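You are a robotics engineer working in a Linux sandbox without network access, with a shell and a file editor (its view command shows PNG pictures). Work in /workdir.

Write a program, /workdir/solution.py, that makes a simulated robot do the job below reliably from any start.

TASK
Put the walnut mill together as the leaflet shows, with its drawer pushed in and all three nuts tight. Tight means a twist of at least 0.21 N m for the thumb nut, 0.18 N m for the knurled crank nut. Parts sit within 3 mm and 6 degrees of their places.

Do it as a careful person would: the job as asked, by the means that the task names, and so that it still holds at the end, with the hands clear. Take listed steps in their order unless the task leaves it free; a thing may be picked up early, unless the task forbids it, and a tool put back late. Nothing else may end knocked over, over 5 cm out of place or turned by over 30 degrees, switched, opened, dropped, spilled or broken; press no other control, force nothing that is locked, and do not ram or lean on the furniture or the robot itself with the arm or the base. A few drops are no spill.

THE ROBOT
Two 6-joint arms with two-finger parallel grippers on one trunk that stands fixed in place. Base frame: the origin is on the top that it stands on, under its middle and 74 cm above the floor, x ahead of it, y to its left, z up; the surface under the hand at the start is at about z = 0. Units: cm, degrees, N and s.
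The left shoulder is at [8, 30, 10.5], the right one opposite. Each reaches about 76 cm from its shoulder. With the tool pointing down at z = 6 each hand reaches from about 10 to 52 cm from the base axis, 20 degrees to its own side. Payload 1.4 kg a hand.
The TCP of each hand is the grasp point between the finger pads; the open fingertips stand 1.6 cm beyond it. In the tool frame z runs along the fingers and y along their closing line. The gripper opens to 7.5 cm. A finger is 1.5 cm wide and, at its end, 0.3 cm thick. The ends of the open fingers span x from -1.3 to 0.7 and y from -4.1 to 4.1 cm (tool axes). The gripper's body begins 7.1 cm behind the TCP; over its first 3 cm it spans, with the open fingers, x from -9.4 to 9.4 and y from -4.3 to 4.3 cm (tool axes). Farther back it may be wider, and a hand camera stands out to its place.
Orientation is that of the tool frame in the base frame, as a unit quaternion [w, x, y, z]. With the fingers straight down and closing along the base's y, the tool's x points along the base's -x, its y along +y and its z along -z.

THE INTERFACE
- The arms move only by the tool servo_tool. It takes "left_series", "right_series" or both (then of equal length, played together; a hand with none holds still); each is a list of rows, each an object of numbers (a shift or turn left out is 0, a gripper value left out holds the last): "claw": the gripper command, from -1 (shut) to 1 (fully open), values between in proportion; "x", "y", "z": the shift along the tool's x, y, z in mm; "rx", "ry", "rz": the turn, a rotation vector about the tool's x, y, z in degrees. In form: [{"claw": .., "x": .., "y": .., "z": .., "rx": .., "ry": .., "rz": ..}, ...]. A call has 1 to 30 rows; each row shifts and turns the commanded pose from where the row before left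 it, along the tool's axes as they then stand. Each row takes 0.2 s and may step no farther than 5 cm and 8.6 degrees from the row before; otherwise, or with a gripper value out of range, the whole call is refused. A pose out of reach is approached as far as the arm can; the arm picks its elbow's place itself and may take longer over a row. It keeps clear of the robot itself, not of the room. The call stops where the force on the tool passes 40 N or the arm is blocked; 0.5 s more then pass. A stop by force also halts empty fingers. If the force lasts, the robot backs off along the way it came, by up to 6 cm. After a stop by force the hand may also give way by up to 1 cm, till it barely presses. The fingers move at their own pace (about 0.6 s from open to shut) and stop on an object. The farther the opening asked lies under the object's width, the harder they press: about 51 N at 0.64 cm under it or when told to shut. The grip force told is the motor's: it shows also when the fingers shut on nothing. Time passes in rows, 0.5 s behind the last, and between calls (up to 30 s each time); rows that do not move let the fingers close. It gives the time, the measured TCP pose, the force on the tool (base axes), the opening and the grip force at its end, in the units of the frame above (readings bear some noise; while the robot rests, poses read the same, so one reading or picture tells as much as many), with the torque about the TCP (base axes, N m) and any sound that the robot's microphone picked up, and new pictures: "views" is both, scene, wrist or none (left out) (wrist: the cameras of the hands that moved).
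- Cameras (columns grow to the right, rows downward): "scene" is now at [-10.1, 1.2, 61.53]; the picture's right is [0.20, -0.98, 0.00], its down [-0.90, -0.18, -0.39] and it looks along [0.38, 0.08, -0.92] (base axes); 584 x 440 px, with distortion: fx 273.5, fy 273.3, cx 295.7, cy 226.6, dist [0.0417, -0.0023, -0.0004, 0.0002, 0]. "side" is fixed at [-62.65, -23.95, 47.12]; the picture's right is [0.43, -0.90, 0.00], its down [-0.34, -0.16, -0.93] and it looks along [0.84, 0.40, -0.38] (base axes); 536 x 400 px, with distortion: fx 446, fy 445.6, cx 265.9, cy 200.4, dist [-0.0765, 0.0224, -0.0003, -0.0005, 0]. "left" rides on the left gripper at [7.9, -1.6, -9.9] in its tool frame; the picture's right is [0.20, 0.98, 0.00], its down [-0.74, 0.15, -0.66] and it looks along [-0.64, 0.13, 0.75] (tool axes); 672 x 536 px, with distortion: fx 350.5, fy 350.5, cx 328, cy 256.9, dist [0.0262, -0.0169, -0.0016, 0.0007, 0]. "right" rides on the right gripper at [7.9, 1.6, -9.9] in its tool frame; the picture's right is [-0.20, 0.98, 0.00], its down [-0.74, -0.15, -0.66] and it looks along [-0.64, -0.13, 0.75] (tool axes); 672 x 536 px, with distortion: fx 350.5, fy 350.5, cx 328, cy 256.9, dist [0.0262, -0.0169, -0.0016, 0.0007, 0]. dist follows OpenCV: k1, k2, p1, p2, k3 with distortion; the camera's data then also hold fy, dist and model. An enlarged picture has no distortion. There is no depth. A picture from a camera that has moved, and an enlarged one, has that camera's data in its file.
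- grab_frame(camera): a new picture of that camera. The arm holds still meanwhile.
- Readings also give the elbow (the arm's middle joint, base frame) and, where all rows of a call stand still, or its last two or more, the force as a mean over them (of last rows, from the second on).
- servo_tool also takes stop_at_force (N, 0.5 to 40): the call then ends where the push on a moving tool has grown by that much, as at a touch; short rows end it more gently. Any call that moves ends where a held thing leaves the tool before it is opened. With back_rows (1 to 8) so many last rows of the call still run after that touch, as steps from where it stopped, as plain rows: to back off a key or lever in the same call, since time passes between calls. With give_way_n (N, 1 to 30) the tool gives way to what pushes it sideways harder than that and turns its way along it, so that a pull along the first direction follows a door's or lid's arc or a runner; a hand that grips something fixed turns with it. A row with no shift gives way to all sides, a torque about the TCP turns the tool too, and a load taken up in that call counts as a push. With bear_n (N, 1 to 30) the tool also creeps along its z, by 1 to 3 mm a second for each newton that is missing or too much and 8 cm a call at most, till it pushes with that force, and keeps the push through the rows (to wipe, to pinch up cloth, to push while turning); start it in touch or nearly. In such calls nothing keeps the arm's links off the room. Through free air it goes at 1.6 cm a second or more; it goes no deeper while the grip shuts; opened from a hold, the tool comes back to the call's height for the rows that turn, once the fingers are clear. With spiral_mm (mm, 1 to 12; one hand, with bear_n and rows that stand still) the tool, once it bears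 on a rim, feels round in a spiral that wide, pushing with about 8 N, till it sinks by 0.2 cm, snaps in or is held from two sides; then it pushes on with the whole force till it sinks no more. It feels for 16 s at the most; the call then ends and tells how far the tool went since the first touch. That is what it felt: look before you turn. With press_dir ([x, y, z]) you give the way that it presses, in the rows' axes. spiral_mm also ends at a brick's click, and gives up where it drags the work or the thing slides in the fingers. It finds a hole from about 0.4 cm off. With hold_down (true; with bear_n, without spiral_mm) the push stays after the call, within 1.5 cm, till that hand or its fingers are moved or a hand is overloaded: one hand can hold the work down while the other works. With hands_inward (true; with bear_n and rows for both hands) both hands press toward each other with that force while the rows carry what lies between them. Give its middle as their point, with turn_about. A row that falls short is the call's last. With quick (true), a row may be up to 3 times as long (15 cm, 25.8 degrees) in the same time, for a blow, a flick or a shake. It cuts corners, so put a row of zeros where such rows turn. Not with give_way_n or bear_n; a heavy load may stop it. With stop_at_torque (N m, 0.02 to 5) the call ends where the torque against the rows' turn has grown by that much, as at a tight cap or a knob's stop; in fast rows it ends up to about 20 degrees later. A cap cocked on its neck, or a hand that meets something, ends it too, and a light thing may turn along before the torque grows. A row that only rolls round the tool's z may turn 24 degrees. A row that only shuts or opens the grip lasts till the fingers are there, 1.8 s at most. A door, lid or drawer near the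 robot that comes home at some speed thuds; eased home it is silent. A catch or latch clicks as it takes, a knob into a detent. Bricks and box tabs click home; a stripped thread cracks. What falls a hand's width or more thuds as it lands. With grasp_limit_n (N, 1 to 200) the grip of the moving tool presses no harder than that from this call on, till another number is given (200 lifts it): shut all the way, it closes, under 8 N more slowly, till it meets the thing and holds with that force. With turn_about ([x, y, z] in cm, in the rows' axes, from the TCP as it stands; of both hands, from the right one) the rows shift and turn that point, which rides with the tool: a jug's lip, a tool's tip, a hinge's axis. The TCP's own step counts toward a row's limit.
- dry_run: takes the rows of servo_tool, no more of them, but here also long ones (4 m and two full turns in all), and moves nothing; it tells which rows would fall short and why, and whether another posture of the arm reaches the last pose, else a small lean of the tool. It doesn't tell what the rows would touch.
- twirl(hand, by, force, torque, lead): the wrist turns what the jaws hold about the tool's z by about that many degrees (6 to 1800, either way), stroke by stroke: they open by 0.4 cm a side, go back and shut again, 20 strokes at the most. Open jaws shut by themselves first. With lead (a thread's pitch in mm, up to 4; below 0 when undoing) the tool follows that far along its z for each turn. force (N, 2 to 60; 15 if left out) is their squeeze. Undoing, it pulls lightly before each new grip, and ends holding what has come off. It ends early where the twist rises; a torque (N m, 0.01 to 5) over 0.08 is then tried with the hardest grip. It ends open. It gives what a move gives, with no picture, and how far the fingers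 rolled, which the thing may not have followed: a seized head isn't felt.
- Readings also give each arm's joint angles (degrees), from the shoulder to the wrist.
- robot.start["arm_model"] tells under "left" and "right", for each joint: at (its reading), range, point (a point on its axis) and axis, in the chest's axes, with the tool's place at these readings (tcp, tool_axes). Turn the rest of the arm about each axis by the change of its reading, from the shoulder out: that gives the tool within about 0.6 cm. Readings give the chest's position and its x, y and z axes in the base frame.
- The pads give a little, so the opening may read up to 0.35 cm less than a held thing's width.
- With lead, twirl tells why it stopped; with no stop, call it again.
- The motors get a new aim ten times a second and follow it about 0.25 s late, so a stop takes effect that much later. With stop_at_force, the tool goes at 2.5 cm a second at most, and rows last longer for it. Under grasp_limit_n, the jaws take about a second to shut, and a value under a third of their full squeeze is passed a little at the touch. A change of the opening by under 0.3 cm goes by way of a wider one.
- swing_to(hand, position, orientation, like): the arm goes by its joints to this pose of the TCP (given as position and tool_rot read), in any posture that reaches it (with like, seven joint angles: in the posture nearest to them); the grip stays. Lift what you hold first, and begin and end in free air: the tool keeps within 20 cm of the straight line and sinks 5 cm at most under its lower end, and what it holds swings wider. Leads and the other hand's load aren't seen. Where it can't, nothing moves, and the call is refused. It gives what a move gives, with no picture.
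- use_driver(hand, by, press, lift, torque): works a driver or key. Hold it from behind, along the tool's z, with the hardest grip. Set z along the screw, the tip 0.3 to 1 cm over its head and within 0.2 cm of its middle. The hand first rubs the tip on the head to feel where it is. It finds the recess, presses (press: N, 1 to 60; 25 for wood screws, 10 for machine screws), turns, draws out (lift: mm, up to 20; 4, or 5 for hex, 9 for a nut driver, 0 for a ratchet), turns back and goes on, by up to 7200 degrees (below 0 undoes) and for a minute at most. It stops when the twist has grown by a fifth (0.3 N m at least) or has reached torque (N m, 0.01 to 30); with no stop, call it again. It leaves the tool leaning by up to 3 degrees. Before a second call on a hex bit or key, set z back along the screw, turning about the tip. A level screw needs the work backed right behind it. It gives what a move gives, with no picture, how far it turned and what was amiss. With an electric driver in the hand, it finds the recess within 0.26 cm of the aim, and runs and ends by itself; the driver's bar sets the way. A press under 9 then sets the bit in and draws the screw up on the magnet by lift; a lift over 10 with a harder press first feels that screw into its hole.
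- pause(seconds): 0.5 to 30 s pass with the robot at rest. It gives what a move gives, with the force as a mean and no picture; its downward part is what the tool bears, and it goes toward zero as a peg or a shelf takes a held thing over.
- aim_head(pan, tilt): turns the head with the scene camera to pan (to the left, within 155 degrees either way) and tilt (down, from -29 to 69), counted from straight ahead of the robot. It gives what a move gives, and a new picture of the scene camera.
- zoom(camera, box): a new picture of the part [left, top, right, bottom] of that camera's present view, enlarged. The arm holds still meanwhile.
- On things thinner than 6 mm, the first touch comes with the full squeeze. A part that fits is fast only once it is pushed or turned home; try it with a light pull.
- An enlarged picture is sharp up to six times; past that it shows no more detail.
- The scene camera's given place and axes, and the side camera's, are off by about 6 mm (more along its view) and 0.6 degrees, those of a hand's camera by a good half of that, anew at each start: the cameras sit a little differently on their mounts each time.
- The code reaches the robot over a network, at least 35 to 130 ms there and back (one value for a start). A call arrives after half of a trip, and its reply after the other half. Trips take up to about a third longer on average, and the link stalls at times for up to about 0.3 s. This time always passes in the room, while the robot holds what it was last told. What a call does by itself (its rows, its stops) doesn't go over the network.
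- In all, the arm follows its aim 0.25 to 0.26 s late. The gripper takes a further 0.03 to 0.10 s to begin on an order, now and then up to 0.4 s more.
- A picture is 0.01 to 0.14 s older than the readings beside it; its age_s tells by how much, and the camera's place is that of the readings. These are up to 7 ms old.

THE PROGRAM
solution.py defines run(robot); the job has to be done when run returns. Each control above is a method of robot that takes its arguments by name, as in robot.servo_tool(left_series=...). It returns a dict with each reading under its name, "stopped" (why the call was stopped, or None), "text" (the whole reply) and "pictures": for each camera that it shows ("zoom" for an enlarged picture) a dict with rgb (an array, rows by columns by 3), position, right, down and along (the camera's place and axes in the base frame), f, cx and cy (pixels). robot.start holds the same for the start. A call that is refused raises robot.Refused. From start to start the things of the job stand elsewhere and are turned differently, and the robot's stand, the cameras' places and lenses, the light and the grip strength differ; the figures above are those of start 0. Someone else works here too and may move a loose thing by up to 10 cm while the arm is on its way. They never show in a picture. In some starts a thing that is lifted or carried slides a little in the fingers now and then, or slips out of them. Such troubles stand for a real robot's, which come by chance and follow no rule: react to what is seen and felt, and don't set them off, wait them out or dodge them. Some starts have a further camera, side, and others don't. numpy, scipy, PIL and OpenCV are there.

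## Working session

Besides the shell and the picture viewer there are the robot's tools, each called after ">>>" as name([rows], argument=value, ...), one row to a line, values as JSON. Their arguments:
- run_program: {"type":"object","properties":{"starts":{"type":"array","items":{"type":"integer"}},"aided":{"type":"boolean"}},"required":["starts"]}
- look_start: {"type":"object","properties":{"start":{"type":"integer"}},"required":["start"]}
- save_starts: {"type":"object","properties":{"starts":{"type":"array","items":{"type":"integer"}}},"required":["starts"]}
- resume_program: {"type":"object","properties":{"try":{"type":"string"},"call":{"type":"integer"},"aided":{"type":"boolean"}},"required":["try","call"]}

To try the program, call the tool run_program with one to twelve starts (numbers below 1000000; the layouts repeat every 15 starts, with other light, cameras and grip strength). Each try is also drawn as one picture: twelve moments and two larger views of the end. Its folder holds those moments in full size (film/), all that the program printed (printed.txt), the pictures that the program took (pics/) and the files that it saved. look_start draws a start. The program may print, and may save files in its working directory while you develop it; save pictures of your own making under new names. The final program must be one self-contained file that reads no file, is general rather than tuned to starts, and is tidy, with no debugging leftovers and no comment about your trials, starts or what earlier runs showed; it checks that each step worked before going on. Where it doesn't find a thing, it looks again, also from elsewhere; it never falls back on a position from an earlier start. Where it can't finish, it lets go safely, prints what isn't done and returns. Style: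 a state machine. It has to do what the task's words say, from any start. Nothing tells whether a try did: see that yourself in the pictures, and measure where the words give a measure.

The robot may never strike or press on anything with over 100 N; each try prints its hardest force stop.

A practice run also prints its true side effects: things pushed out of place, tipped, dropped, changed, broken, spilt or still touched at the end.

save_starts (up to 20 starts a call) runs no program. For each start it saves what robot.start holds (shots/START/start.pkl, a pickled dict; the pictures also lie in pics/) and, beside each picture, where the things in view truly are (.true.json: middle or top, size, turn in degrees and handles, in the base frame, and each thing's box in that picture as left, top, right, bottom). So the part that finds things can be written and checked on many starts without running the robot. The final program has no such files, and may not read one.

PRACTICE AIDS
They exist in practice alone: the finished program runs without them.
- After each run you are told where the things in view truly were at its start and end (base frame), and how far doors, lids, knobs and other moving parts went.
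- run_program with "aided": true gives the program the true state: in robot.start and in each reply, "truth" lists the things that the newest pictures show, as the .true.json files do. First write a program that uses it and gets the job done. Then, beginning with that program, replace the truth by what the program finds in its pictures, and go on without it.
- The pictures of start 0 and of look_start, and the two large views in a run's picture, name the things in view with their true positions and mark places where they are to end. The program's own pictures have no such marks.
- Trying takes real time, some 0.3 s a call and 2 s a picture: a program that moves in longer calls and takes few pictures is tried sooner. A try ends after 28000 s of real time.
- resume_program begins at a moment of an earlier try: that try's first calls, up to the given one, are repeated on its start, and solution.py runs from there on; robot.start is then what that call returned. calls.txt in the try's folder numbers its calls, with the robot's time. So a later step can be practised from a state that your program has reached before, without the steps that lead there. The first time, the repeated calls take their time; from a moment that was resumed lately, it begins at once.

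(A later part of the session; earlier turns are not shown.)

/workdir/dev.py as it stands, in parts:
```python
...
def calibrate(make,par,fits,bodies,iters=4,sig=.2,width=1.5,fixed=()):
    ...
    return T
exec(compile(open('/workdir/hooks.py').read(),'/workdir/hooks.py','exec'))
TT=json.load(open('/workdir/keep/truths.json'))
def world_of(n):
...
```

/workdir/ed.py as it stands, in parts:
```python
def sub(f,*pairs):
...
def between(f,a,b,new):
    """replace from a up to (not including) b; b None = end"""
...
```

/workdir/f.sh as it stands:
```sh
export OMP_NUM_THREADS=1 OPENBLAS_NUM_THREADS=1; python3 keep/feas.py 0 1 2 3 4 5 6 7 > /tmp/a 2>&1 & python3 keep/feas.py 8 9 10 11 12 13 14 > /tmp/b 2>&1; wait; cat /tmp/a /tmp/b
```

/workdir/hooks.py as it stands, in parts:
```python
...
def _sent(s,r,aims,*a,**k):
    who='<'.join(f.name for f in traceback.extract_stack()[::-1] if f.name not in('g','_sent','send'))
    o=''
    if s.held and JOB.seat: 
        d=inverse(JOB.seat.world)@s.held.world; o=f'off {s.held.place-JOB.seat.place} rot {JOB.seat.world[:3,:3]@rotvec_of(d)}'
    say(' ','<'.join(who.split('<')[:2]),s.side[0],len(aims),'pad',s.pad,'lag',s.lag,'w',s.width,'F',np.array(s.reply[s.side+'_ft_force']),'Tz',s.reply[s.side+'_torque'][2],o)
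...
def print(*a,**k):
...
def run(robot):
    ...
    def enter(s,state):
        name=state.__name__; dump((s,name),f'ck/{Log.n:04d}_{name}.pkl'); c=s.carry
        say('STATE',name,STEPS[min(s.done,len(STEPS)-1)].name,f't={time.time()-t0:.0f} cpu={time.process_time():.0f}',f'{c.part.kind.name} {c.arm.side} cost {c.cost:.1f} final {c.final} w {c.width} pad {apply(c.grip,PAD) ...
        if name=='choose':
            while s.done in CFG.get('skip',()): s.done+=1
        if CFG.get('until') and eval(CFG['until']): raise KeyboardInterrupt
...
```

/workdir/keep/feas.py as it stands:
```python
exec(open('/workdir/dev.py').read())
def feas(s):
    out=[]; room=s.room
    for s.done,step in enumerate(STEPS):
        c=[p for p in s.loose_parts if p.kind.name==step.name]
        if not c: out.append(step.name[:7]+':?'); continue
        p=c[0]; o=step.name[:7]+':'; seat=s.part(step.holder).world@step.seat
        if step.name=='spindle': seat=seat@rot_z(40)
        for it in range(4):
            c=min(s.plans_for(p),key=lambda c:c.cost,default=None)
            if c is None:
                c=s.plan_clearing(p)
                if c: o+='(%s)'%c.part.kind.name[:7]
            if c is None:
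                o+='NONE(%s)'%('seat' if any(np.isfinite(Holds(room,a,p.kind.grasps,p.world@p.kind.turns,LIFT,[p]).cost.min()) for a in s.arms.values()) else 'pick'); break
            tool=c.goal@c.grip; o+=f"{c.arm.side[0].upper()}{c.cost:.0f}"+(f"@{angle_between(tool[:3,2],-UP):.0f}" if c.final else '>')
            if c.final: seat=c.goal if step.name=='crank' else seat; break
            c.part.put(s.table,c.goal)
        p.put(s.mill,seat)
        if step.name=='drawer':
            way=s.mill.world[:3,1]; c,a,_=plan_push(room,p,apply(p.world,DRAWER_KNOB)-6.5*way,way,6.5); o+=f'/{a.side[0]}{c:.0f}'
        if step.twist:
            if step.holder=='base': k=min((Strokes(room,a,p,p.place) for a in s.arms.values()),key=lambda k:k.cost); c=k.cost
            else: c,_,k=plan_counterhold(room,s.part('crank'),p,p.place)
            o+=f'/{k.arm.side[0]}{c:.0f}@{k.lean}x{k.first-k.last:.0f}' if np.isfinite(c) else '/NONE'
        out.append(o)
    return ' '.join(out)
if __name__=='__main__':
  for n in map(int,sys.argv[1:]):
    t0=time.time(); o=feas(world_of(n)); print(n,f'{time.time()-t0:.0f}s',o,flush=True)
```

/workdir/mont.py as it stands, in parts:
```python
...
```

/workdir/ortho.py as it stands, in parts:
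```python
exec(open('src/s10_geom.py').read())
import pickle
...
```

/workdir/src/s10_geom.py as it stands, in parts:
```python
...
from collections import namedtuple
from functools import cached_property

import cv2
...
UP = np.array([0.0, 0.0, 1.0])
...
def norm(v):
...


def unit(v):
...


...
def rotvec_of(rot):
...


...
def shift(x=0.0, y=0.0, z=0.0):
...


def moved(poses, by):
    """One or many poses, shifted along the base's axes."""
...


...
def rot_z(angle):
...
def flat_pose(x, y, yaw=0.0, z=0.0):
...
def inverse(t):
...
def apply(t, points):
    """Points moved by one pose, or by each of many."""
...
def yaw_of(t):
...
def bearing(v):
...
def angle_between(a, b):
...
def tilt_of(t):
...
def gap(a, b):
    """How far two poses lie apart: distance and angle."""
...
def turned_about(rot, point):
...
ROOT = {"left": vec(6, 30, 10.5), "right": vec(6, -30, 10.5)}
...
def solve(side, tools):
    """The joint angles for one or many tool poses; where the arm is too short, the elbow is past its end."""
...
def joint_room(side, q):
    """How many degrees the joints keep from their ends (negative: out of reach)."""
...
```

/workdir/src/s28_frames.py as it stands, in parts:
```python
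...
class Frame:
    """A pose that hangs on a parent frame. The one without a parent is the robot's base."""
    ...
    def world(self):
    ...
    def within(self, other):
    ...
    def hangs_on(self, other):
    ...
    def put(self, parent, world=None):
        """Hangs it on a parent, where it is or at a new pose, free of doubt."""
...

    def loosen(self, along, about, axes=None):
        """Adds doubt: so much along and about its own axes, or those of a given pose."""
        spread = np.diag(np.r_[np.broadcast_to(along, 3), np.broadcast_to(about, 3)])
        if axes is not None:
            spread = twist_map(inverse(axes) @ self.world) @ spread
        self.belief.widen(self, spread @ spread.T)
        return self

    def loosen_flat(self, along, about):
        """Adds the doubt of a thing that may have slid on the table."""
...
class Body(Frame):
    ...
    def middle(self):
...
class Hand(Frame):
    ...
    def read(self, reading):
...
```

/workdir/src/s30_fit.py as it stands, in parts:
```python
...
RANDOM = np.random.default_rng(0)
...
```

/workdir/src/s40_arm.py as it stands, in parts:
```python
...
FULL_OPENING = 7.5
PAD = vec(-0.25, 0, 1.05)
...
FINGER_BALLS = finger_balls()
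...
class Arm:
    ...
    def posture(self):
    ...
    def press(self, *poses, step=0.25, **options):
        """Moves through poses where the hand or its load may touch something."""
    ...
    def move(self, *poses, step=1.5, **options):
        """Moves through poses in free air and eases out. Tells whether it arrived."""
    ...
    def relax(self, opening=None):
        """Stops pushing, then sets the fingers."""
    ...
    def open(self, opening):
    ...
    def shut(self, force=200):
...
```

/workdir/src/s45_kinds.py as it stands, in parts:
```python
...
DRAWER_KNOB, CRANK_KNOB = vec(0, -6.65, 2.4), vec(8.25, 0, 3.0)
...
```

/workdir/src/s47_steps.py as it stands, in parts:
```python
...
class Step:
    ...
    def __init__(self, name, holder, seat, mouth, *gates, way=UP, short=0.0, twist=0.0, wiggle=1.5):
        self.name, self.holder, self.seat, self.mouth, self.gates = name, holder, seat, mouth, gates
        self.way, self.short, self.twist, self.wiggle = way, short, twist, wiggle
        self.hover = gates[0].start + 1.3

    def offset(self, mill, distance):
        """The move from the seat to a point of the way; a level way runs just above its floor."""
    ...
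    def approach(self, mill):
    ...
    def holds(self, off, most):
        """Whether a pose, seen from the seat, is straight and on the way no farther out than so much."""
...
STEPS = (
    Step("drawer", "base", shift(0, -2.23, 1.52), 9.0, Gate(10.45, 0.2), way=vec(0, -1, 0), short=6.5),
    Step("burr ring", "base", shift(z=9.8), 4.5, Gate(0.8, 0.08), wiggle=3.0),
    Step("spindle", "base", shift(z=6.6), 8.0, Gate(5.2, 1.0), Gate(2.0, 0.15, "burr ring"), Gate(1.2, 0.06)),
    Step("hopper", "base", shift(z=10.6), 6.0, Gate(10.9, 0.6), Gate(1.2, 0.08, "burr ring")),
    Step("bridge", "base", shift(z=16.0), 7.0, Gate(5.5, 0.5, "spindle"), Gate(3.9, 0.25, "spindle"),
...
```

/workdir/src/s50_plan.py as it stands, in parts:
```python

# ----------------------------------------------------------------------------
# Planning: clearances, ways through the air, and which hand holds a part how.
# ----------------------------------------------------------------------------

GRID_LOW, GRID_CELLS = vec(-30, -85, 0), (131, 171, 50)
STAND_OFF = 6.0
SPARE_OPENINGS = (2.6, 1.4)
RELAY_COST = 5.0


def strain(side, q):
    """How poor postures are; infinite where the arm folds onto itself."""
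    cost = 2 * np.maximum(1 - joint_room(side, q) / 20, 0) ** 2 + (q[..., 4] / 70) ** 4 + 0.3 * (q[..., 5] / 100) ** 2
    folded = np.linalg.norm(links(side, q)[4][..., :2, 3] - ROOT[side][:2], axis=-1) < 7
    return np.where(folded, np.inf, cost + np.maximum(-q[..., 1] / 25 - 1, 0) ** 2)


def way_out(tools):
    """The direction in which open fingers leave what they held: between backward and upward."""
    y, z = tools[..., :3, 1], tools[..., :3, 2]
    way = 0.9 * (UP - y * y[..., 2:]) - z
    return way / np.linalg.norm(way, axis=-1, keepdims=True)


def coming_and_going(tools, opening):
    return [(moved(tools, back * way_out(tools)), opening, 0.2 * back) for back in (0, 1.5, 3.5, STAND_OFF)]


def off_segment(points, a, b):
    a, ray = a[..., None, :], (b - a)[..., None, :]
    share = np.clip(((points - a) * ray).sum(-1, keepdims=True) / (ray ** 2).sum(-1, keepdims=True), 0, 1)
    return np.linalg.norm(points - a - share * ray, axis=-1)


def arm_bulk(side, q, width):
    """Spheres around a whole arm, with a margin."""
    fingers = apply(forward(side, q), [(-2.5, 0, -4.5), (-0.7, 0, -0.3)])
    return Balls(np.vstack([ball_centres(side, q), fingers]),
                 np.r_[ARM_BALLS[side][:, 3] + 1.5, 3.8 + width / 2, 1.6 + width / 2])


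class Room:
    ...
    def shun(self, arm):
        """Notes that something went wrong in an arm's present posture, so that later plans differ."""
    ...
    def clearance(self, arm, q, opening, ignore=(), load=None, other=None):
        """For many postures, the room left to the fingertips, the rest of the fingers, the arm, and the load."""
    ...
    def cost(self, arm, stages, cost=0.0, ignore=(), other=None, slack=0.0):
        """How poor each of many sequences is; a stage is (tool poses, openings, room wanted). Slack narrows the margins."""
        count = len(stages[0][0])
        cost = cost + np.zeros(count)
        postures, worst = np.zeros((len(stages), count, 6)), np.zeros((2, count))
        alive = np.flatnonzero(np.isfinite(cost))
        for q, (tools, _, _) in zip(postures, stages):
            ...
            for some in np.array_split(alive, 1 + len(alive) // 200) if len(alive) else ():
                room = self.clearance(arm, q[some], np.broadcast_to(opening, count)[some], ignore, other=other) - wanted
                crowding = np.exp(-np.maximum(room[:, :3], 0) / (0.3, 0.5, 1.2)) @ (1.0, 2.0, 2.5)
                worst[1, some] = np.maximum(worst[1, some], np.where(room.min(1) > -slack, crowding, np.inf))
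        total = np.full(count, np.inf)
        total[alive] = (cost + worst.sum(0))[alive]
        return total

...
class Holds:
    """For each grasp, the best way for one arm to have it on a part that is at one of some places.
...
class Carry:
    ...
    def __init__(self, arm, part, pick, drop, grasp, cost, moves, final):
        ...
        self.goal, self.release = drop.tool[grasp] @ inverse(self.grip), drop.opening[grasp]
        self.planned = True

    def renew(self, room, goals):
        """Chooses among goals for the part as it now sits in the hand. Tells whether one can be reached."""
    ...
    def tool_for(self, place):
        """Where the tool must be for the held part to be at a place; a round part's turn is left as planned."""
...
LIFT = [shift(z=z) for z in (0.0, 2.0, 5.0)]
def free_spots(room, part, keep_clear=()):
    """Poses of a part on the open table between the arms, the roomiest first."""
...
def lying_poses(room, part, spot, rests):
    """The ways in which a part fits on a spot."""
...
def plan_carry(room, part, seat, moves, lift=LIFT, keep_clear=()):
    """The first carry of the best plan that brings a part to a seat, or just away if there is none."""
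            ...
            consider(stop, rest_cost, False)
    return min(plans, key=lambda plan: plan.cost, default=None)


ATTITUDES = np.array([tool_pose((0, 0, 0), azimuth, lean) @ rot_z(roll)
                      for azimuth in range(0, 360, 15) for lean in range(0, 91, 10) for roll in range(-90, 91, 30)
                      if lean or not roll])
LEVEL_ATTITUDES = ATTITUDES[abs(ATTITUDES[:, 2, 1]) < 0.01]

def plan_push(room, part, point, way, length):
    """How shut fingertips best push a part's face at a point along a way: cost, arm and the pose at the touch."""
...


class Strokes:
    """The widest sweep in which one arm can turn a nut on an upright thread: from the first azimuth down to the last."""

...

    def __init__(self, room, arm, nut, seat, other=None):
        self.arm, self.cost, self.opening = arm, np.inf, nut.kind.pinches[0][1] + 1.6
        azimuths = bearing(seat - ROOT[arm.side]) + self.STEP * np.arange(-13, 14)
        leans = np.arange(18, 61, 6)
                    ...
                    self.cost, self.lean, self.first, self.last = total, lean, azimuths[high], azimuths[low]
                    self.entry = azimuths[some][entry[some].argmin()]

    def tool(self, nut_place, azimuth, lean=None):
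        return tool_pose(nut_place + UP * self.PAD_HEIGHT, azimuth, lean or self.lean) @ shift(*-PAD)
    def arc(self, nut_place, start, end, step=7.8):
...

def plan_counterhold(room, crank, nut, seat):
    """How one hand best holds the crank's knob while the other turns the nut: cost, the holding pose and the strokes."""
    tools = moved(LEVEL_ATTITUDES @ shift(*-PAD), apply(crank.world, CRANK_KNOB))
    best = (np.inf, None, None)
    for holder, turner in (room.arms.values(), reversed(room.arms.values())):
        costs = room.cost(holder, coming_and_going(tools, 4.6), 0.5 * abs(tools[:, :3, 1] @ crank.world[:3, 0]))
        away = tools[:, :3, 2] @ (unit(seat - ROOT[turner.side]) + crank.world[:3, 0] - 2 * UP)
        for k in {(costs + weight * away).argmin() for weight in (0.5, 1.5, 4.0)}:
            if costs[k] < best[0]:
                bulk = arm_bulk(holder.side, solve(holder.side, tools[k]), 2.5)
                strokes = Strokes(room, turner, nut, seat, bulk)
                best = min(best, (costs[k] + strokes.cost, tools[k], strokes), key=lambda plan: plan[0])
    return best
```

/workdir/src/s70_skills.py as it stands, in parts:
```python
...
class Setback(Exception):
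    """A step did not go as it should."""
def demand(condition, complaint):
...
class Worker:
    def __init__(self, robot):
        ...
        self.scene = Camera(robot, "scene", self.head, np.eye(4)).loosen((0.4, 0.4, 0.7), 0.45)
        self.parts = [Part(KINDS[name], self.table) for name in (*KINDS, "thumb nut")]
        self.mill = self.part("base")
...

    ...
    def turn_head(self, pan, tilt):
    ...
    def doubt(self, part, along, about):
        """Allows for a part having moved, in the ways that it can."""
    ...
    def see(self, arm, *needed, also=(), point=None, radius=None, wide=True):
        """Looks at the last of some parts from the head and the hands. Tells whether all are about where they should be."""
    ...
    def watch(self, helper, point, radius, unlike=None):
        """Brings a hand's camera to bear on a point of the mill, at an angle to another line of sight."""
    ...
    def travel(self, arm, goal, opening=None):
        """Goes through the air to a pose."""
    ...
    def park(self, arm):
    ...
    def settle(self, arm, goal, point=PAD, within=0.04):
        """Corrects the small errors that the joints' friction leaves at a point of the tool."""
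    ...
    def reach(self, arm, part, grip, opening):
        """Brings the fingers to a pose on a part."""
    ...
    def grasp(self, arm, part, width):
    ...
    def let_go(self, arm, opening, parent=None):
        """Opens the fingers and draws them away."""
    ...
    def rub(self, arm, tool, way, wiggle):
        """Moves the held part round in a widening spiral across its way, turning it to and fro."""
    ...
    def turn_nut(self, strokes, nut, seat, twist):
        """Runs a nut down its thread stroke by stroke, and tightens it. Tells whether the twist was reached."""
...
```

```bash
cd /workdir && cat > /tmp/e.py <<'E'
from ed import *
sub('src/s50_plan.py',
'''                room = self.clearance(arm, q[some], np.broadcast_to(opening, count)[some], ignore, other=other) - wanted
                crowding = np.exp(-np.maximum(room[:, :3], 0) / (0.3, 0.5, 1.2)) @ (1.0, 2.0, 2.5)
                worst[1, some] = np.maximum(worst[1, some], np.where(room.min(1) > -slack, crowding, np.inf))
''','''                room = self.clearance(arm, q[some], np.broadcast_to(opening, count)[some], ignore, other=other) - wanted
                lack = np.maximum(-room.min(1), 0)
                crowding = np.exp(-np.maximum(room[:, :3], 0) / (0.3, 0.5, 1.2)) @ (1.0, 2.0, 2.5) + 6 * lack
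                crowding[lack > slack + 0.8 * np.max(wanted)] = np.inf
                worst[1, some] = np.maximum(worst[1, some], crowding)
''',
'''        self.planned = True
''','''        self.tools, self.planned = np.array([pick.tool[grasp], drop.tool[grasp]]), True
''',
'''    return min(plans, key=lambda plan: plan.cost, default=None)
''','''    return cheapest(plans)
''',
'''def strain(side, q):''','''def cheapest(plans):
    return min((plan for plan in plans if plan and np.isfinite(plan.cost)), key=lambda plan: plan.cost, default=None)


def strain(side, q):''')
between('src/s50_plan.py','def plan_push','class Strokes','''class Push:
    """How shut fingertips best push a part, at a point and along a way, so that it makes some moves."""

    def __init__(self, room, part, point, way, moves):
        self.part, self.moves, self.cost = part, moves, np.inf
        tools = ATTITUDES[ATTITUDES[:, :3, 2] @ way > -0.2] @ shift(0.12, 0, -1.4)
        fingers = apply(tools, FINGER_BALLS[:, :3])
        ahead = (fingers @ way - np.clip(np.linalg.norm(np.cross(fingers, way), axis=2) - 1, 0, 9)).max(1)
        tools = moved(tools, -np.outer(ahead + PUSH_GAP, way))
        paths = np.array([moved(rot_z(yaw_of(move) / 2) @ tools, apply(move, point)) for move in moves])
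        for arm in room.arms.values():
            costs = room.cost(arm, coming_and_going(paths[0], 0.0), 2 * ahead)
            for k, stages in ((len(moves) // 2, 1), (-1, 4)):
                with part.imagined(moves[k] @ part.world):
                    costs = room.cost(arm, coming_and_going(paths[k], 0.0)[:stages], 0.6 * costs)
            if costs.min() < self.cost:
                self.cost, self.arm, self.tools = costs.min(), arm, paths[:, costs.argmin()]


def shoves(part):
    """The ways to push a part over the table: the point, the direction, and the moves that it then makes."""
    level = part.world[:3, abs(part.world[2, :3]).argmin()]
    for side in range(0, 360, 90):
        frame = flat_pose(*part.middle[:2], bearing(level) + side)
        length, width, _ = apply(inverse(frame), part.corners).max(0)
        way = -frame[:3, 0]
        for distance in (4, 8):
            yield apply(frame, (length, 0, 0.7)), way, [shift(*d * way) for d in np.linspace(0, distance, 9)]
        for sign, angle in product((-1, 1), (30, 50, 70)) if width > 4 else ():
            pivot = apply(frame, (0, -sign * 0.25 * (length ** 2 + width ** 2) / width, 0))
            yield (apply(frame, (length, sign * (width - 1.8), 0.7)), way,
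                   [turned_about(rot_z(a), pivot) for a in np.linspace(0, sign * angle, 9)])


''')
between('src/s50_plan.py','def plan_counterhold',None,'''def plan_counterhold(room, crank, nut, seat):
    """The best strokes for one hand on the crank's nut while the other holds the crank's knob."""
    tools = moved(LEVEL_ATTITUDES @ shift(*-PAD), apply(crank.world, CRANK_KNOB))
    plans = []
    for holder, turner in (room.arms.values(), reversed(room.arms.values())):
        costs = room.cost(holder, coming_and_going(tools, KNOB_OPENING), 0.5 * abs(tools[:, :3, 1] @ crank.world[:3, 0]))
        away = tools[:, :3, 2] @ (unit(seat - ROOT[turner.side]) + crank.world[:3, 0] - 2 * UP)
        for k in {(costs + weight * away).argmin() for weight in (0.5, 1.5, 4.0)}:
            if np.isfinite(costs[k]):
                strokes = Strokes(room, turner, nut, seat, arm_bulk(holder.side, solve(holder.side, tools[k]), 2.5))
                strokes.cost, strokes.counterhold = strokes.cost + costs[k], tools[k]
                plans.append(strokes)
    return cheapest(plans)
''')
sub('src/s50_plan.py','STAND_OFF = 6.0\n','STAND_OFF, PUSH_GAP, KNOB_OPENING = 6.0, 0.7, 4.6\n',
'''        self.arm, self.cost, self.opening = arm, np.inf, nut.kind.pinches[0][1] + 1.6
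''','''        self.arm, self.opening = arm, nut.kind.pinches[0][1] + 1.6
        self.cost, self.counterhold = np.inf, None
''',
'''                    self.entry = azimuths[some][entry[some].argmin()]
''','''                    self.entry = azimuths[some][entry[some].argmin()]
                    self.tools = np.array([self.tool(seat, self.first), self.tool(seat, self.last)])
''')
sub('src/s10_geom.py','from functools import cached_property\n','from contextlib import contextmanager\nfrom functools import cached_property\nfrom itertools import product\n')
sub('src/s28_frames.py','''    def loosen(self, along''','''    @contextmanager
    def imagined(self, world):
        """Has it at another pose for a while."""
        local, self.local = self.local, inverse(self.parent.world) @ world
        yield
        self.local = local

    def loosen(self, along''')
open('src/s80_job.py','w').write('''

# ----------------------------------------------------------------------------
# The job, as a state machine. Each state returns the next one.
# ----------------------------------------------------------------------------

SETBACKS_PER_STEP, MOVES_PER_STEP, MISSES_PER_FIT = 8, 24, 9
TWIST_MARGIN = 1.7


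class Job(Worker):
    """done counts the finished steps; fitted is the present step's part, once it is on the mill."""

    def __init__(self, robot):
        super().__init__(robot)
        self.done = self.setbacks = self.moves = 0
        self.plan = self.fitted = self.looked_from = None
        self.goal = Frame(self.table)

    @property
    def step(self):
        return STEPS[self.done]

    @property
    def seat(self):
        return self.part(self.step.holder).world @ self.step.seat

    @property
    def way(self):
        return self.mill.world[:3, :3] @ self.step.way

    @property
    def loose_parts(self):
        return [part for part in self.parts if part.found and part.parent is self.table and part.kind.pinches]

    def enter(self, state):
        try:
            return state()
        except (Setback, self.robot.Refused) as trouble:
            print(f"{state.__name__}: {trouble}")
            self.setbacks += 1
            for arm in self.arms.values():
                self.room.shun(arm)
            if self.setbacks > SETBACKS_PER_STEP + 3:
                return self.report
            return self.recover

    def work(self, state):
        while state:
            state = self.enter(state)

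    def prepare(self):
        for arm in self.arms.values():
            self.calibrate(arm)
        self.turn_head(0, 60)
        return self.survey

    # Deciding what to do.

    def choose(self):
        if self.done == len(STEPS) or self.moves == MOVES_PER_STEP:
            return self.withdraw
        if self.fitted and not self.step.twist and (self.fitted.place - self.seat[:3, 3]) @ self.way < self.step.within:
            return self.advance
        self.moves += 1
        demand(self.candidates, f"no {self.step.name} is to be seen")
        self.plan = self.plan_step() or self.plan_clearing() or self.plan_shove()
        demand(self.plan, f"the hands find no way to fit the {self.step.name}")
        return {Carry: self.fetch, Push: self.push, Strokes: self.screw}[type(self.plan)]

    @property
    def candidates(self):
        return [self.fitted] if self.fitted else [part for part in self.loose_parts if part.kind.name == self.step.name]

    def plan_step(self):
        """The best plan for what the present step needs next."""
        room, step, fitted, seat = self.room, self.step, self.fitted, self.seat[:3, 3]
        if not fitted:
            return cheapest(plan_carry(room, part, place, step.moves(self.mill.world), self.lift_of(part))
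                            for part in self.candidates for place in self.seats_for(part))
        if not step.twist:
            moves = [shift(*share * (seat - fitted.place)) for share in np.linspace(0, 1, 5)]
            return cheapest([Push(room, fitted, apply(fitted.world, DRAWER_KNOB), -self.way, moves)])
        if step.holder == "base":
            return cheapest(Strokes(room, arm, fitted, seat) for arm in self.arms.values())
        return plan_counterhold(room, self.part("crank"), fitted, seat)

    def lift_of(self, part):
        """The moves that bring a part clear of where it lies."""
        on_mill = part.middle[2] > 8
        return [shift(z=z) for z in np.linspace(0, max(self.step.hover, 5), 4)] if on_mill else LIFT

    def seats_for(self, part):
        """The part's seat; of the crank's four, those in which a hand can best hold it later."""
        if self.step.name != "crank":
            return [self.seat]
        plans = {}
        for angle in (0, 90, 180, 270):
            with part.imagined(self.seat @ rot_z(angle)):
                plans[angle] = plan_counterhold(self.room, part, self.part("crank nut"), apply(self.seat, UP * 0.8))
        best = cheapest(plans.values())
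        return [self.seat @ rot_z(angle) for angle, plan in plans.items() if plan and plan.cost < best.cost + 3]

    def plan_clearing(self):
        """A carry that takes away the nearest loose part that is in the way."""
        points = np.array([self.candidates[0].middle, self.seat[:3, 3] + self.way * self.step.hover])
        others = sorted(set(self.loose_parts) - set(self.candidates), key=lambda other: other.distance(points).min())
        plan = None
        for other in others:
            other.found = False
            plan = self.plan_step()
            if plan:
                break
        for hidden in others:
            hidden.found = True
        if not plan:
            return None
        hands = apply(plan.tools, [PAD, (8, 0, -10)]).reshape(-1, 3)
        return plan_carry(self.room, other, None, None, keep_clear=np.vstack([points, hands]))

    def plan_shove(self):
        """A push of the mill or the part over the table after which the step can be done, or a carry that clears its way."""
        options = []
        for part in [self.mill] + [part for part in self.candidates if part.middle[2] < 4 and not self.fitted]:
            loose = [other for other in self.loose_parts if other is not part]
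            passing = loose + [other for other in self.parts if other.hangs_on(part)]
            for point, way, moves in shoves(part):
                swept = apply(np.array(moves) @ part.world, part.shape.skin).reshape(-1, 3)
                room = self.room.distance(swept, passing).reshape(len(moves), -1).min(1)
                if room[1:].min() < min(2.5, room[0] - 0.05):
                    continue
                with part.imagined(moves[-1] @ part.world):
                    then = self.plan_step()
                push = then and cheapest([Push(self.room, part, point, way, moves)])
                if push:
                    blocking = [other for other in loose if other.distance(swept).min() < 1.5]
                    first = plan_carry(self.room, blocking[0], None, None, keep_clear=swept) if blocking else push
                    if first:
                        first.cost = then.cost + push.cost + RELAY_COST * len(blocking)
                        options.append(first)
        return cheapest(options)

    # Carrying a part.

    def fetch(self):
        carry = self.plan
        arm, part = carry.arm, carry.part
        lift = self.lift_of(part)
        self.goal.put(self.part(self.step.holder) if carry.final else self.table, carry.goal)
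        self.park(self.partner(arm))
        self.reach(arm, part, carry.grip, carry.opening)
        self.grasp(arm, part, carry.width)
        arm.move(lift[-1] @ arm.hand.world)
        demand(arm.width > carry.width - 0.5 and self.see(arm, part, wide=False), f"the {part.kind.name} is not in the hand")
        self.aim_at([self.goal.world])
        return self.insert if carry.final else self.set_down

    def aim_at(self, goals):
        demand(self.plan.renew(self.room, goals), f"the {self.plan.part.kind.name} sits badly in the hand")
        self.goal.put(self.goal.parent, self.plan.goal)

    def set_down(self):
        carry = self.plan
        arm, part = carry.arm, carry.part
        self.travel(arm, carry.tool_for(LIFT[-1] @ self.goal.world))
        for height in (1.5, 0.2):
            demand(self.see(arm, part, wide=height > 1), f"the {part.kind.name} is not in the hand")
            arm.move(carry.tool_for(moved(self.goal.world, UP * height)))
        arm.press(carry.tool_for(moved(self.goal.world, UP * -0.3)))
        self.let_go(arm, carry.release)
        self.doubt(part.put(self.table, self.goal.world), 0.3, 3)
        demand(self.see(arm, part, wide=False), f"the {part.kind.name} did not stay where it was put")
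        return self.choose if carry.planned else self.recover

    def insert(self):
        carry, step = self.plan, self.step
        arm, part = carry.arm, carry.part
        self.travel(arm, carry.tool_for(step.approach(self.mill.world) @ self.goal.world))
        self.watch(self.partner(arm), (part.middle + apply(self.goal.world, part.shape.middle)) / 2, step.mouth,
                   unlike=part.middle - arm.camera.place)
        self.look_at_fit(wide=True)
        self.aim_at([self.goal.world])
        self.lower()
        self.let_go(arm, carry.release, self.mill)
        self.doubt(part, 0.15, 1.5)
        if not (self.see(arm, part) and step.holds(part.within(self.goal), 1.5 * step.short + 0.3)):
            part.put(self.table)
            raise Setback(f"the {step.name} does not sit right")
        self.fitted = part
        return self.choose

    @property
    def way_left(self):
        return (self.plan.part.place - self.goal.place) @ self.way

    def before_seat(self, distance, guide):
        """The pose on the way to the seat, on the axis of the guiding part."""
        place = self.step.offset(self.mill.world, distance) @ self.goal.world
        if guide is not self.mill:
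            axis = guide.world[:3, 2]
            place[:3, 3] = guide.place + axis * (place[2, 3] - guide.place[2]) / axis[2]
        return place

    def look_at_fit(self, wide):
        step = self.step
        guides = [self.part(gate.guide) for gate in step.gates]
        demand(self.see(self.plan.arm, self.mill, self.part(step.holder), self.plan.part, also=guides,
                        radius=step.mouth, wide=wide), f"the {step.name} or the mill is not where it was")
        self.looked_from = self.way_left

    def lower(self):
        """Brings the held part along its way, through each gate and on to the end."""
        step, misses, blocked = self.step, 0, False
        while self.way_left > step.short + 0.2:
            left = self.way_left
            ahead = [gate for gate in step.gates if gate.start < left + 0.18]
            if blocked:
                misses += 1
                demand(misses < MISSES_PER_FIT, f"the {step.name} does not go on")
                gate = min(step.gates, key=lambda gate: abs(gate.start - left))
                blocked = not self.pass_gate(gate._replace(start=left), misses)
            elif ahead:
                blocked = not self.pass_gate(ahead[0], 0)
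            if not blocked and len(ahead) < 2:
                end = self.plan.tool_for(self.before_seat(step.short, self.part(step.gates[-1].guide)))
                self.plan.arm.press(end, moved(end, -0.4 * UP - 0.3 * self.way))
                blocked = True

    def pass_gate(self, gate, misses):
        """Lines the held part up with a gate, taps it in, and rubs where it stands on the rim. Tells whether it is in."""
        arm, part, way = self.plan.arm, self.plan.part, self.way
        aside = np.cross(way, RANDOM.normal(size=3)) * 0.04 * min(misses, 3)
        spin = rot_z(self.step.wiggle * (0, 0, 1, -1)[misses % 4])

        def mouth():
            return self.before_seat(gate.start, self.part(gate.guide))

        def tool_at(height):
            return self.plan.tool_for(moved(mouth() @ spin, aside + height * way))

        for _ in range(4):
            far = self.way_left - gate.start > 1.4
            arm.move(tool_at(0.9 if far else gate.lead), step=0.8)
            if gate.play < 0.3 and (misses % 2 or self.looked_from - gate.start > (3.0 if far else 0.6 + 5 * gate.play)):
                self.look_at_fit(wide=far)
            off = inverse(mouth()) @ part.world
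            if not far and norm(np.cross(off[:3, 3], self.step.way)) < 0.2 + gate.play and tilt_of(off) < 2:
                break
        self.settle(arm, tool_at(gate.lead), part.local[:3, 3], within=max(0.6 * gate.play, 0.06))
        arm.press(tool_at(-0.55), step=0.15)
        if self.way_left > gate.start - 0.3:
            self.rub(arm, tool_at(self.way_left - gate.start - 0.35), way, self.step.wiggle)
            arm.press(tool_at(-0.8))
        return self.way_left < gate.start - 0.3

    # Pushing and screwing.

    def push(self):
        """Pushes the drawer home, or a thing over the table."""
        plan = self.plan
        arm, part = plan.arm, plan.part
        planned = inverse(part.world)
        self.park(self.partner(arm))
        self.reach(arm, part, planned @ plan.tools[0], 0.0)
        tools, end = part.world @ planned @ plan.tools, part.world @ planned @ plan.moves[-1] @ inverse(planned)
        way = unit((tools[-1] - tools[-2])[:3, 3])
        arm.press(*tools, moved(tools[-1], (PUSH_GAP + 1.0) * way), step=0.35)
        arm.press(moved(arm.hand.world, -0.8 * way))
        self.let_go(arm, 0.0)
        arm.open(3.0)
        distance, angle = gap(part.world, end)
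        part.put(part.parent, end)
        if part is self.fitted:
            part.loosen((0.1, 0.1 + 0.15 * distance, 0.05), (0.3, 0.3, 1.0))
        else:
            part.loosen_flat(0.5 + 0.1 * distance, 4 + 0.15 * angle)
        demand(self.see(arm, *dict.fromkeys([self.mill, part] if part is self.fitted else [part])),
               f"the {part.kind.name} did not go where it was pushed")
        return self.choose

    def screw(self):
        strokes, nut, step = self.plan, self.fitted, self.step
        arm, partner = strokes.arm, self.partner(strokes.arm)
        if strokes.counterhold is None:
            self.park(partner)
        else:
            crank = self.part("crank")
            self.park(arm)
            self.reach(partner, crank, inverse(crank.world) @ strokes.counterhold, KNOB_OPENING)
            partner.shut(20)
        self.reach(arm, nut, inverse(nut.world) @ strokes.tool(nut.place, strokes.entry), strokes.opening)
        tight = self.turn_nut(strokes, nut, self.seat[:3, 3], TWIST_MARGIN * step.twist)
        arm.relax(strokes.opening)
        arm.move(*strokes.arc(self.seat[:3, 3] + 0.3 * UP, strokes.azimuth, strokes.entry))
        self.let_go(arm, strokes.opening)
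        if strokes.counterhold is not None:
            self.let_go(partner, KNOB_OPENING)
        nut.put(self.mill, self.seat).loosen((0.05, 0.05, 0.3), 1.0)
        demand(self.see(arm, self.mill, nut), f"the {step.name} does not show")
        demand(tight and step.holds(inverse(self.seat) @ nut.world, 0.25), f"the {step.name} is not tight")
        return self.advance

    def advance(self):
        self.done += 1
        self.setbacks, self.moves, self.fitted = 0, 0, None
        return self.choose

    # Getting out of trouble, and ending.

    def recover(self):
        """Frees both hands, then has a new look at everything."""
        for arm in sorted(self.arms.values(), key=lambda arm: arm.held is not None):
            if arm.held:
                return self.unload
            if self.room.clearance(arm, arm.posture[None], arm.width).min() < 2.5:
                self.let_go(arm, min(arm.width + 1.5, FULL_OPENING))
        return self.survey if self.setbacks <= SETBACKS_PER_STEP else self.withdraw

    def unload(self):
        """Takes the held part away from the mill and finds it a spot on the table."""
        carry, step = self.plan, self.step
        arm, part = carry.arm, carry.part
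        arm.relax()
        if arm.width < min(carry.width - 0.5, 0.3) or not self.see(arm, part):
            part.found = False
            self.let_go(arm, min(arm.width + 2, FULL_OPENING))
            return self.recover
        if carry.final and norm(part.place - self.goal.place) < step.hover:
            out = moved(arm.hand.world, self.way * (step.hover - self.way_left))
            arm.move(out, moved(out, 2 * UP), step=0.4)
        carry.final, carry.planned, carry.moves = False, False, LIFT
        self.park(self.partner(arm))
        for rests in (part.kind.rests[:1], part.kind.rests):
            for spot in free_spots(self.room, part):
                places = lying_poses(self.room, part, spot, rests)
                if places and carry.renew(self.room, places):
                    self.goal.put(self.table, carry.goal)
                    return self.set_down
        raise Setback(f"there is no spot for the {part.kind.name}")

    def withdraw(self):
        for arm in self.arms.values():
            self.park(arm)
        return self.report

    def report(self):
        if self.done < len(STEPS):
            print("Not done:", ", ".join(step.name for step in STEPS[self.done:]))
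        else:
            print("The mill is put together.")


def run(robot):
    job = Job(robot)
    job.work(job.prepare)
''')
sub('src/s47_steps.py','''        self.hover = gates[0].start + 1.3
''','''        self.hover, self.within = gates[0].start + 1.3, 0.12 if short else 0.4
''')
sub('hooks.py','''    if s.held and JOB.seat: 
        d=inverse(JOB.seat.world)@s.held.world; o=f'off {s.held.place-JOB.seat.place} rot {JOB.seat.world[:3,:3]@rotvec_of(d)}\'''','''    if s.held: 
        d=inverse(JOB.goal.world)@s.held.world; o=f'off {s.held.place-JOB.goal.place} rot {JOB.goal.world[:3,:3]@rotvec_of(d)}\'''','c=s.carry','c=s.plan')
open('keep/feas.py','w').write('''exec(open('/workdir/dev.py').read())
def feas(s):
    out=[]; room=s.room
    for s.done,step in enumerate(STEPS):
        s.fitted=None
        if not s.candidates: out.append(step.name[:7]+':?'); continue
        p=s.candidates[0]; o=step.name[:7]+':'; seat=None
        for it in range(7):
            c=s.plan_step() or s.plan_clearing() or s.plan_shove()
            if c is None: o+='NONE'; break
            if isinstance(c,Carry):
                if c.part.kind is not p.kind: o+='(%s)'%c.part.kind.name[:7]
                tool=c.goal@c.grip; o+=f"{c.arm.side[0].upper()}{c.cost:.0f}"+(f"@{angle_between(tool[:3,2],-UP):.0f}" if c.final else '>')
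                if c.final:
                    p=c.part; seat=c.goal if step.name=='crank' else s.seat@rot_z(40*(step.name=='spindle'))
                    if not step.short: break
                    s.fitted=p.put(s.mill,moved(seat,s.way*step.short)); seat=None
                else: c.part.put(s.table,c.goal)
            elif isinstance(c,Push):
                o+=f'/{c.arm.side[0]}{c.cost:.0f}'
                if c.part is s.fitted: break
                o+='[%s %.0fcm %.0f]'%(c.part.kind.name,norm(apply(c.moves[-1],c.part.place)-c.part.place),yaw_of(c.moves[-1])); c.part.put(s.table,c.moves[-1]@c.part.world)
            else: o+=f'/{c.arm.side[0]}{c.cost:.0f}@{c.lean}x{c.first-c.last:.0f}'; break
        p.put(s.mill,s.seat if seat is None else seat)
        out.append(o)
    return ' '.join(out)
if __name__=='__main__':
  for n in map(int,sys.argv[1:]):
    t0=time.time(); o=feas(world_of(n)); print(n,f'{time.time()-t0:.0f}s',o,flush=True)
''')
E
PYTHONPATH=. python3 /tmp/e.py; export OMP_NUM_THREADS=1 OPENBLAS_NUM_THREADS=1; (python3 keep/feas.py 6 10 2 > /tmp/a 2>&1 & python3 keep/feas.py 14 12 5 13 > /tmp/b 2>&1; wait; cat /tmp/a /tmp/b)
```

```text
Still running in the background as job /tmp/bash_jobs.1000/bcdf39b42197 (pid 4442).
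```

```bash
cat /tmp/a /tmp/b
```

```text
6 123s drawer:L5@0/r2 burr ri:L13>L6@40 spindle:L15>R5@85 hopper:L3@55 bridge:/r4[base 6cm 70]L2@30 bushing:L1@35 thumb n:L1@30/l7@24x105 thumb n:L2@35/l5@36x105 crank:R12>L4@40 crank n:L2@40/l7@36x98
10 85s drawer:L10>L4@5/l3 burr ri:L7@40 spindle:L5@60 hopper:L3@40 bridge:/l4[base 4cm -50]L2@35 bushing:L2@35 thumb n:L1@30/l7@24x120 thumb n:L2@35/l6@30x105 crank:L7@40 crank n:L1@40/l7@36x98
2 51s drawer:R7@25/r2 burr ri:L4@15 spindle:NONE hopper:R2@50 bridge:R9>L2@30 bushing:R2@35 thumb n:R1@35/r6@30x105 thumb n:R2@30/l5@30x105 crank:R4@40 crank n:L2@40/r7@36x105
14 283s drawer:L2@5/r1 burr ri:L6@15 spindle:L8>R1@85 hopper:L7>R2@55 bridge:/r7[base 6cm 70]R4@40 bushing:L8>R2@45 thumb n:/l8[base 1cm -70]R3@45/r11@60x68 thumb n:R3@40/r11@42x60 crank:/l9[base 4cm -50]R3@45 crank n:R1@40/r21@60x38
12 67s drawer:L7@5/l3[base 8cm 0]/l1 burr ri:L7@20 spindle:L9@80 hopper:L2@50 bridge:R14>R5@45 bushing:L1@40 thumb n:L1@35/r6@42x105 thumb n:L3@40/l7@24x105 crank:R9>L2@35 crank n:L2@35/l7@36x98
5 39s drawer:L2@15/l1 burr ri:L11>L4@15 spindle:R2@85 hopper:L2@50 bridge:/r5[bridge 2cm -50]L2@35 bushing:L1@35 thumb n:R2@40/l6@30x105 thumb n:L3@30/l6@24x120 crank:L4@40 crank n:L2@40/l7@36x90
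```

```bash
cd /workdir; kill -- -$(cat /tmp/bash_jobs.1000/bcdf39b42197/pid); cat /tmp/b | tail -1; cat > /tmp/t.py <<'E'
exec(open('/workdir/dev.py').read())
import cProfile,pstats
def upto(s,n):
    for s.done,step in enumerate(STEPS[:n]):
        p=[p for p in s.loose_parts if p.kind.name==step.name][-1]; p.put(s.mill,s.part(step.holder).world@step.seat)
    s.done=n
for n,k,name in ((13,7,'thumb nut'),(13,8,'crank')):
    s=world_of(n); upto(s,k); t0=time.time(); pr=cProfile.Profile(); c=pr.runcall(s.plan_step); print(n,name,c and c.cost,time.time()-t0)
pstats.Stats(pr).sort_stats('cumtime').print_stats(14)
s=world_of(12); p=s.part('drawer'); s.fitted=p.put(s.mill,moved(s.seat,s.way*6.5)); print(s.plan_step(), [(q.kind.name,q.middle) for q in s.parts])
E
python3 /tmp/t.py | cut -c1-1200
```

```text
5 39s drawer:L2@15/l1 burr ri:L11>L4@15 spindle:R2@85 hopper:L2@50 bridge:/r5[bridge 2cm -50]L2@35 bushing:L1@35 thumb n:R2@40/l6@30x105 thumb n:L3@30/l6@24x120 crank:L4@40 crank n:L2@40/l7@36x90
13 thumb nut 7.769653298039687 2.3959481716156006
13 crank None 2.2050983905792236
         609390 function calls (569641 primitive calls) in 2.205 seconds

   Ordered by: cumulative time
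   List reduced from 229 to 14 due to restriction <14>

   ncalls  tottime  percall  cumtime  percall filename:lineno(function)
        1    0.000    0.000    2.205    2.205 /workdir/src/s80_job.py:75(plan_step)
      6/1    0.000    0.000    2.205    2.205 /workdir/src/s50_plan.py:13(cheapest)
  35334/1    0.006    0.000    2.205    2.205 {built-in method builtins.min}
     22/1    0.000    0.000    2.205    2.205 /workdir/src/s50_plan.py:14(<genexpr>)
        3    0.000    0.000    2.205    0.735 /workdir/src/s80_job.py:79(<genexpr>)
        1    0.000    0.000    2.023    2.023 /workdir/src/s80_job.py:93(seats_for)
        4    0.001    0.000    2.022    0.506 /workdir/src/s50_plan.py:395(plan_counterhold)
       52    0.017    0.000    1.834    0.035 /workdir/src/s50_plan.py:102(cost)
      112    0.026    0.000    1.748    0.016 /workdir/src/s50_plan.py:82(clearance)
       16    0.063    0.004    1.664    0.104 /workdir/src/s50_plan.py:365(__init__)
      112    0.072    0.001    1.139    0.010 /workdir/src/s50_plan.py:69(distance)
     1528    0.595    0.000    0.595    0.000 {built-in method scipy.spatial._distance_pybind.cdist_euclidean}
     1264    0.003    0.000    0.557    0.000 /workdir/src/s28_frames.py:108(distance)


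None [('base', array([26.82, 12.08,  9.43])), ('block', array([26.5, -9.5,  1.5])), ('drawer', array([22.75, 16.76,  3.77])), ('burr ring', array([55.4, 45.2,  1. ])), ('spindle', array([  9.3, -10.2,   1.2])), ('hopper', array([51.6, 18.2,  2.7])), ('bridge', array([ 29.9, -15.6,   0.5])), ('bushing', array([53.5 , 33.6 ,  1.05])), ('thumb nut', array([44.5,  4.4,  0.7])), ('crank', array([ 14.9, -15.1,   2.2])), ('crank nut', array([41.9, -1.1,  0.7])), ('thumb nut', array([15.9,  0.9,  0.7]))]
```

```bash
cd /workdir; cat >> dev.py <<'E'
def upto(s,n):
    for s.done,step in enumerate(STEPS[:n]):
        p=[p for p in s.loose_parts if p.kind.name==step.name][-1]; p.put(s.mill,s.part(step.holder).world@step.seat)
    s.done=n
E
cat > /tmp/t.py <<'E'
exec(open('/workdir/dev.py').read())
s=world_of(13); upto(s,8); p=s.part('crank'); print([Holds(s.room,a,p.kind.grasps,p.world@p.kind.turns,LIFT,[p]).cost.min() for a in s.arms.values()])
for a in (0,90,180,270):
    seat=s.seat@rot_z(a)
    with p.imagined(seat): c=plan_counterhold(s.room,p,s.part('crank nut'),apply(s.seat,UP*.8))
    print(yaw_of(seat),c and (c.cost,c.arm.side),[Holds(s.room,a,p.kind.grasps,seat@p.kind.turns,s.step.moves(s.mill.world),[p]).cost.min() for a in s.arms.values()])
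s=world_of(12); p=s.part('drawer'); s.fitted=p.put(s.mill,moved(s.seat,s.way*6.5)); way=-s.way; point=apply(p.world,DRAWER_KNOB)
tools = ATTITUDES[ATTITUDES[:, :3, 2] @ way > -0.2] @ shift(0.12, 0, -1.4)
fingers = apply(tools, FINGER_BALLS[:, :3])
ahead = (fingers @ way - np.clip(np.linalg.norm(np.cross(fingers, way), axis=2) - 1, 0, 9)).max(1)
tools = moved(tools, point-np.outer(ahead + PUSH_GAP, way))
for a in s.arms.values():
    c0=s.room.cost(a,coming_and_going(tools,0.))
    with p.imagined(s.seat): c1=s.room.cost(a,coming_and_going(moved(tools,6.5*way),0.))
    print(a.side,np.isfinite(c0).sum(),np.isfinite(c1).sum(),(c0+c1).min())
    for c,t in ((c0,moved(tools,6.5*way)),(c1,tools)):
      for k in np.argsort(c)[:4]:
        q=np.array([solve(a.side,st[0][k]) for st in coming_and_going(t,0.)]); print('  ',c[k].round(1),q[0].round(),joint_room(a.side,q).min().round(),strain(a.side,q).max().round(1),s.room.clearance(a,q,0.,[p]).min(0))
E
python3 /tmp/t.py | cut -c1-1200
```

```text
[np.float64(inf), np.float64(inf)]
1.9999999999999996 (np.float64(10.162075356394013), 'left') [np.float64(0.76515159151971), np.float64(0.05981362365674323)]
92.0 (np.float64(7.141896912668528), 'right') [np.float64(0.14440314064057216), np.float64(0.03798543055291737)]
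-178.00000000000003 (np.float64(11.743026126658094), 'left') [np.float64(0.18470935912990805), np.float64(0.006491389517397297)]
-88.00000000000001 (np.float64(7.790414092913118), 'left') [np.float64(0.391493335831136), np.float64(0.004451767815831779)]
left 22 101 inf
   2.1 [-39.  -6. 127.  61. -10. -39.] 13.0 0.3 [ 2.04 -0.79  0.68  9.  ]
   2.2 [-36.  -5. 126.  63.  -9. -52.] 11.0 0.5 [ 2.02 -0.77 -0.4   9.  ]
   2.3 [-29.  -8. 128.  59.  -0. -44.] 14.0 0.2 [ 2.24 -0.67 -0.23  9.  ]
   2.3 [-31.  -1. 123.  67.  -5. -61.] 7.0 0.9 [ 1.79 -1.14 -2.42  9.  ]
   0.6 [  1. -37. 149.  59.  17. -31.] 13.0 0.6 [ 2.71 -0.89 -2.33  9.  ]
   0.7 [ -9. -43. 149.  57.  12. -25.] 15.0 0.7 [ 2.47 -0.93 -2.03  9.  ]
   0.8 [ 11. -30. 148.  59.  30.  -5.] 10.0 0.5 [ 2.49 -0.49 -3.09  9.  ]
   0.8 [-12. -48. 151.  58.   6. -43.] 15.0 1.1 [ 2.42 -1.46 -3.16  9.  ]
right 13 34 inf
   1.1 [71. 32. 84. 35.  5. 39.] 43.0 0.0 [ 1.6  -1.34 -0.76  9.  ]
   1.3 [67. 41. 68. 52. -3. 53.] 26.0 0.1 [ 1.46 -1.08 -0.26  9.  ]
   1.5 [71. 30. 88. 32.  5. 69.] 47.0 0.1 [ 1.81 -1.08 -1.23  9.  ]
   1.6 [ 77.  22. 109.   4.  24.  52.] 63.0 0.1 [ 1.49 -1.08 -1.6   9.  ]
   1.0 [ 88.  60.  38.  66.  25. -36.] 10.0 0.5 [ 3.31 -3.18 -4.73  9.  ]
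   1.1 [87. 66. 23. 76. 38. 37.] -2.0 2.6 [ 3.35 -0.58 -2.9   9.  ]
   1.1 [ 86.  50.  53.  53.  19. -23.] 25.0 0.0 [ 3.41 -2.79 -3.95  9.  ]
   1.2 [ 88.  42.  72.  34.  26. -25.] 45.0 0.0 [ 3.39 -2.34 -3.16  9.  ]
```

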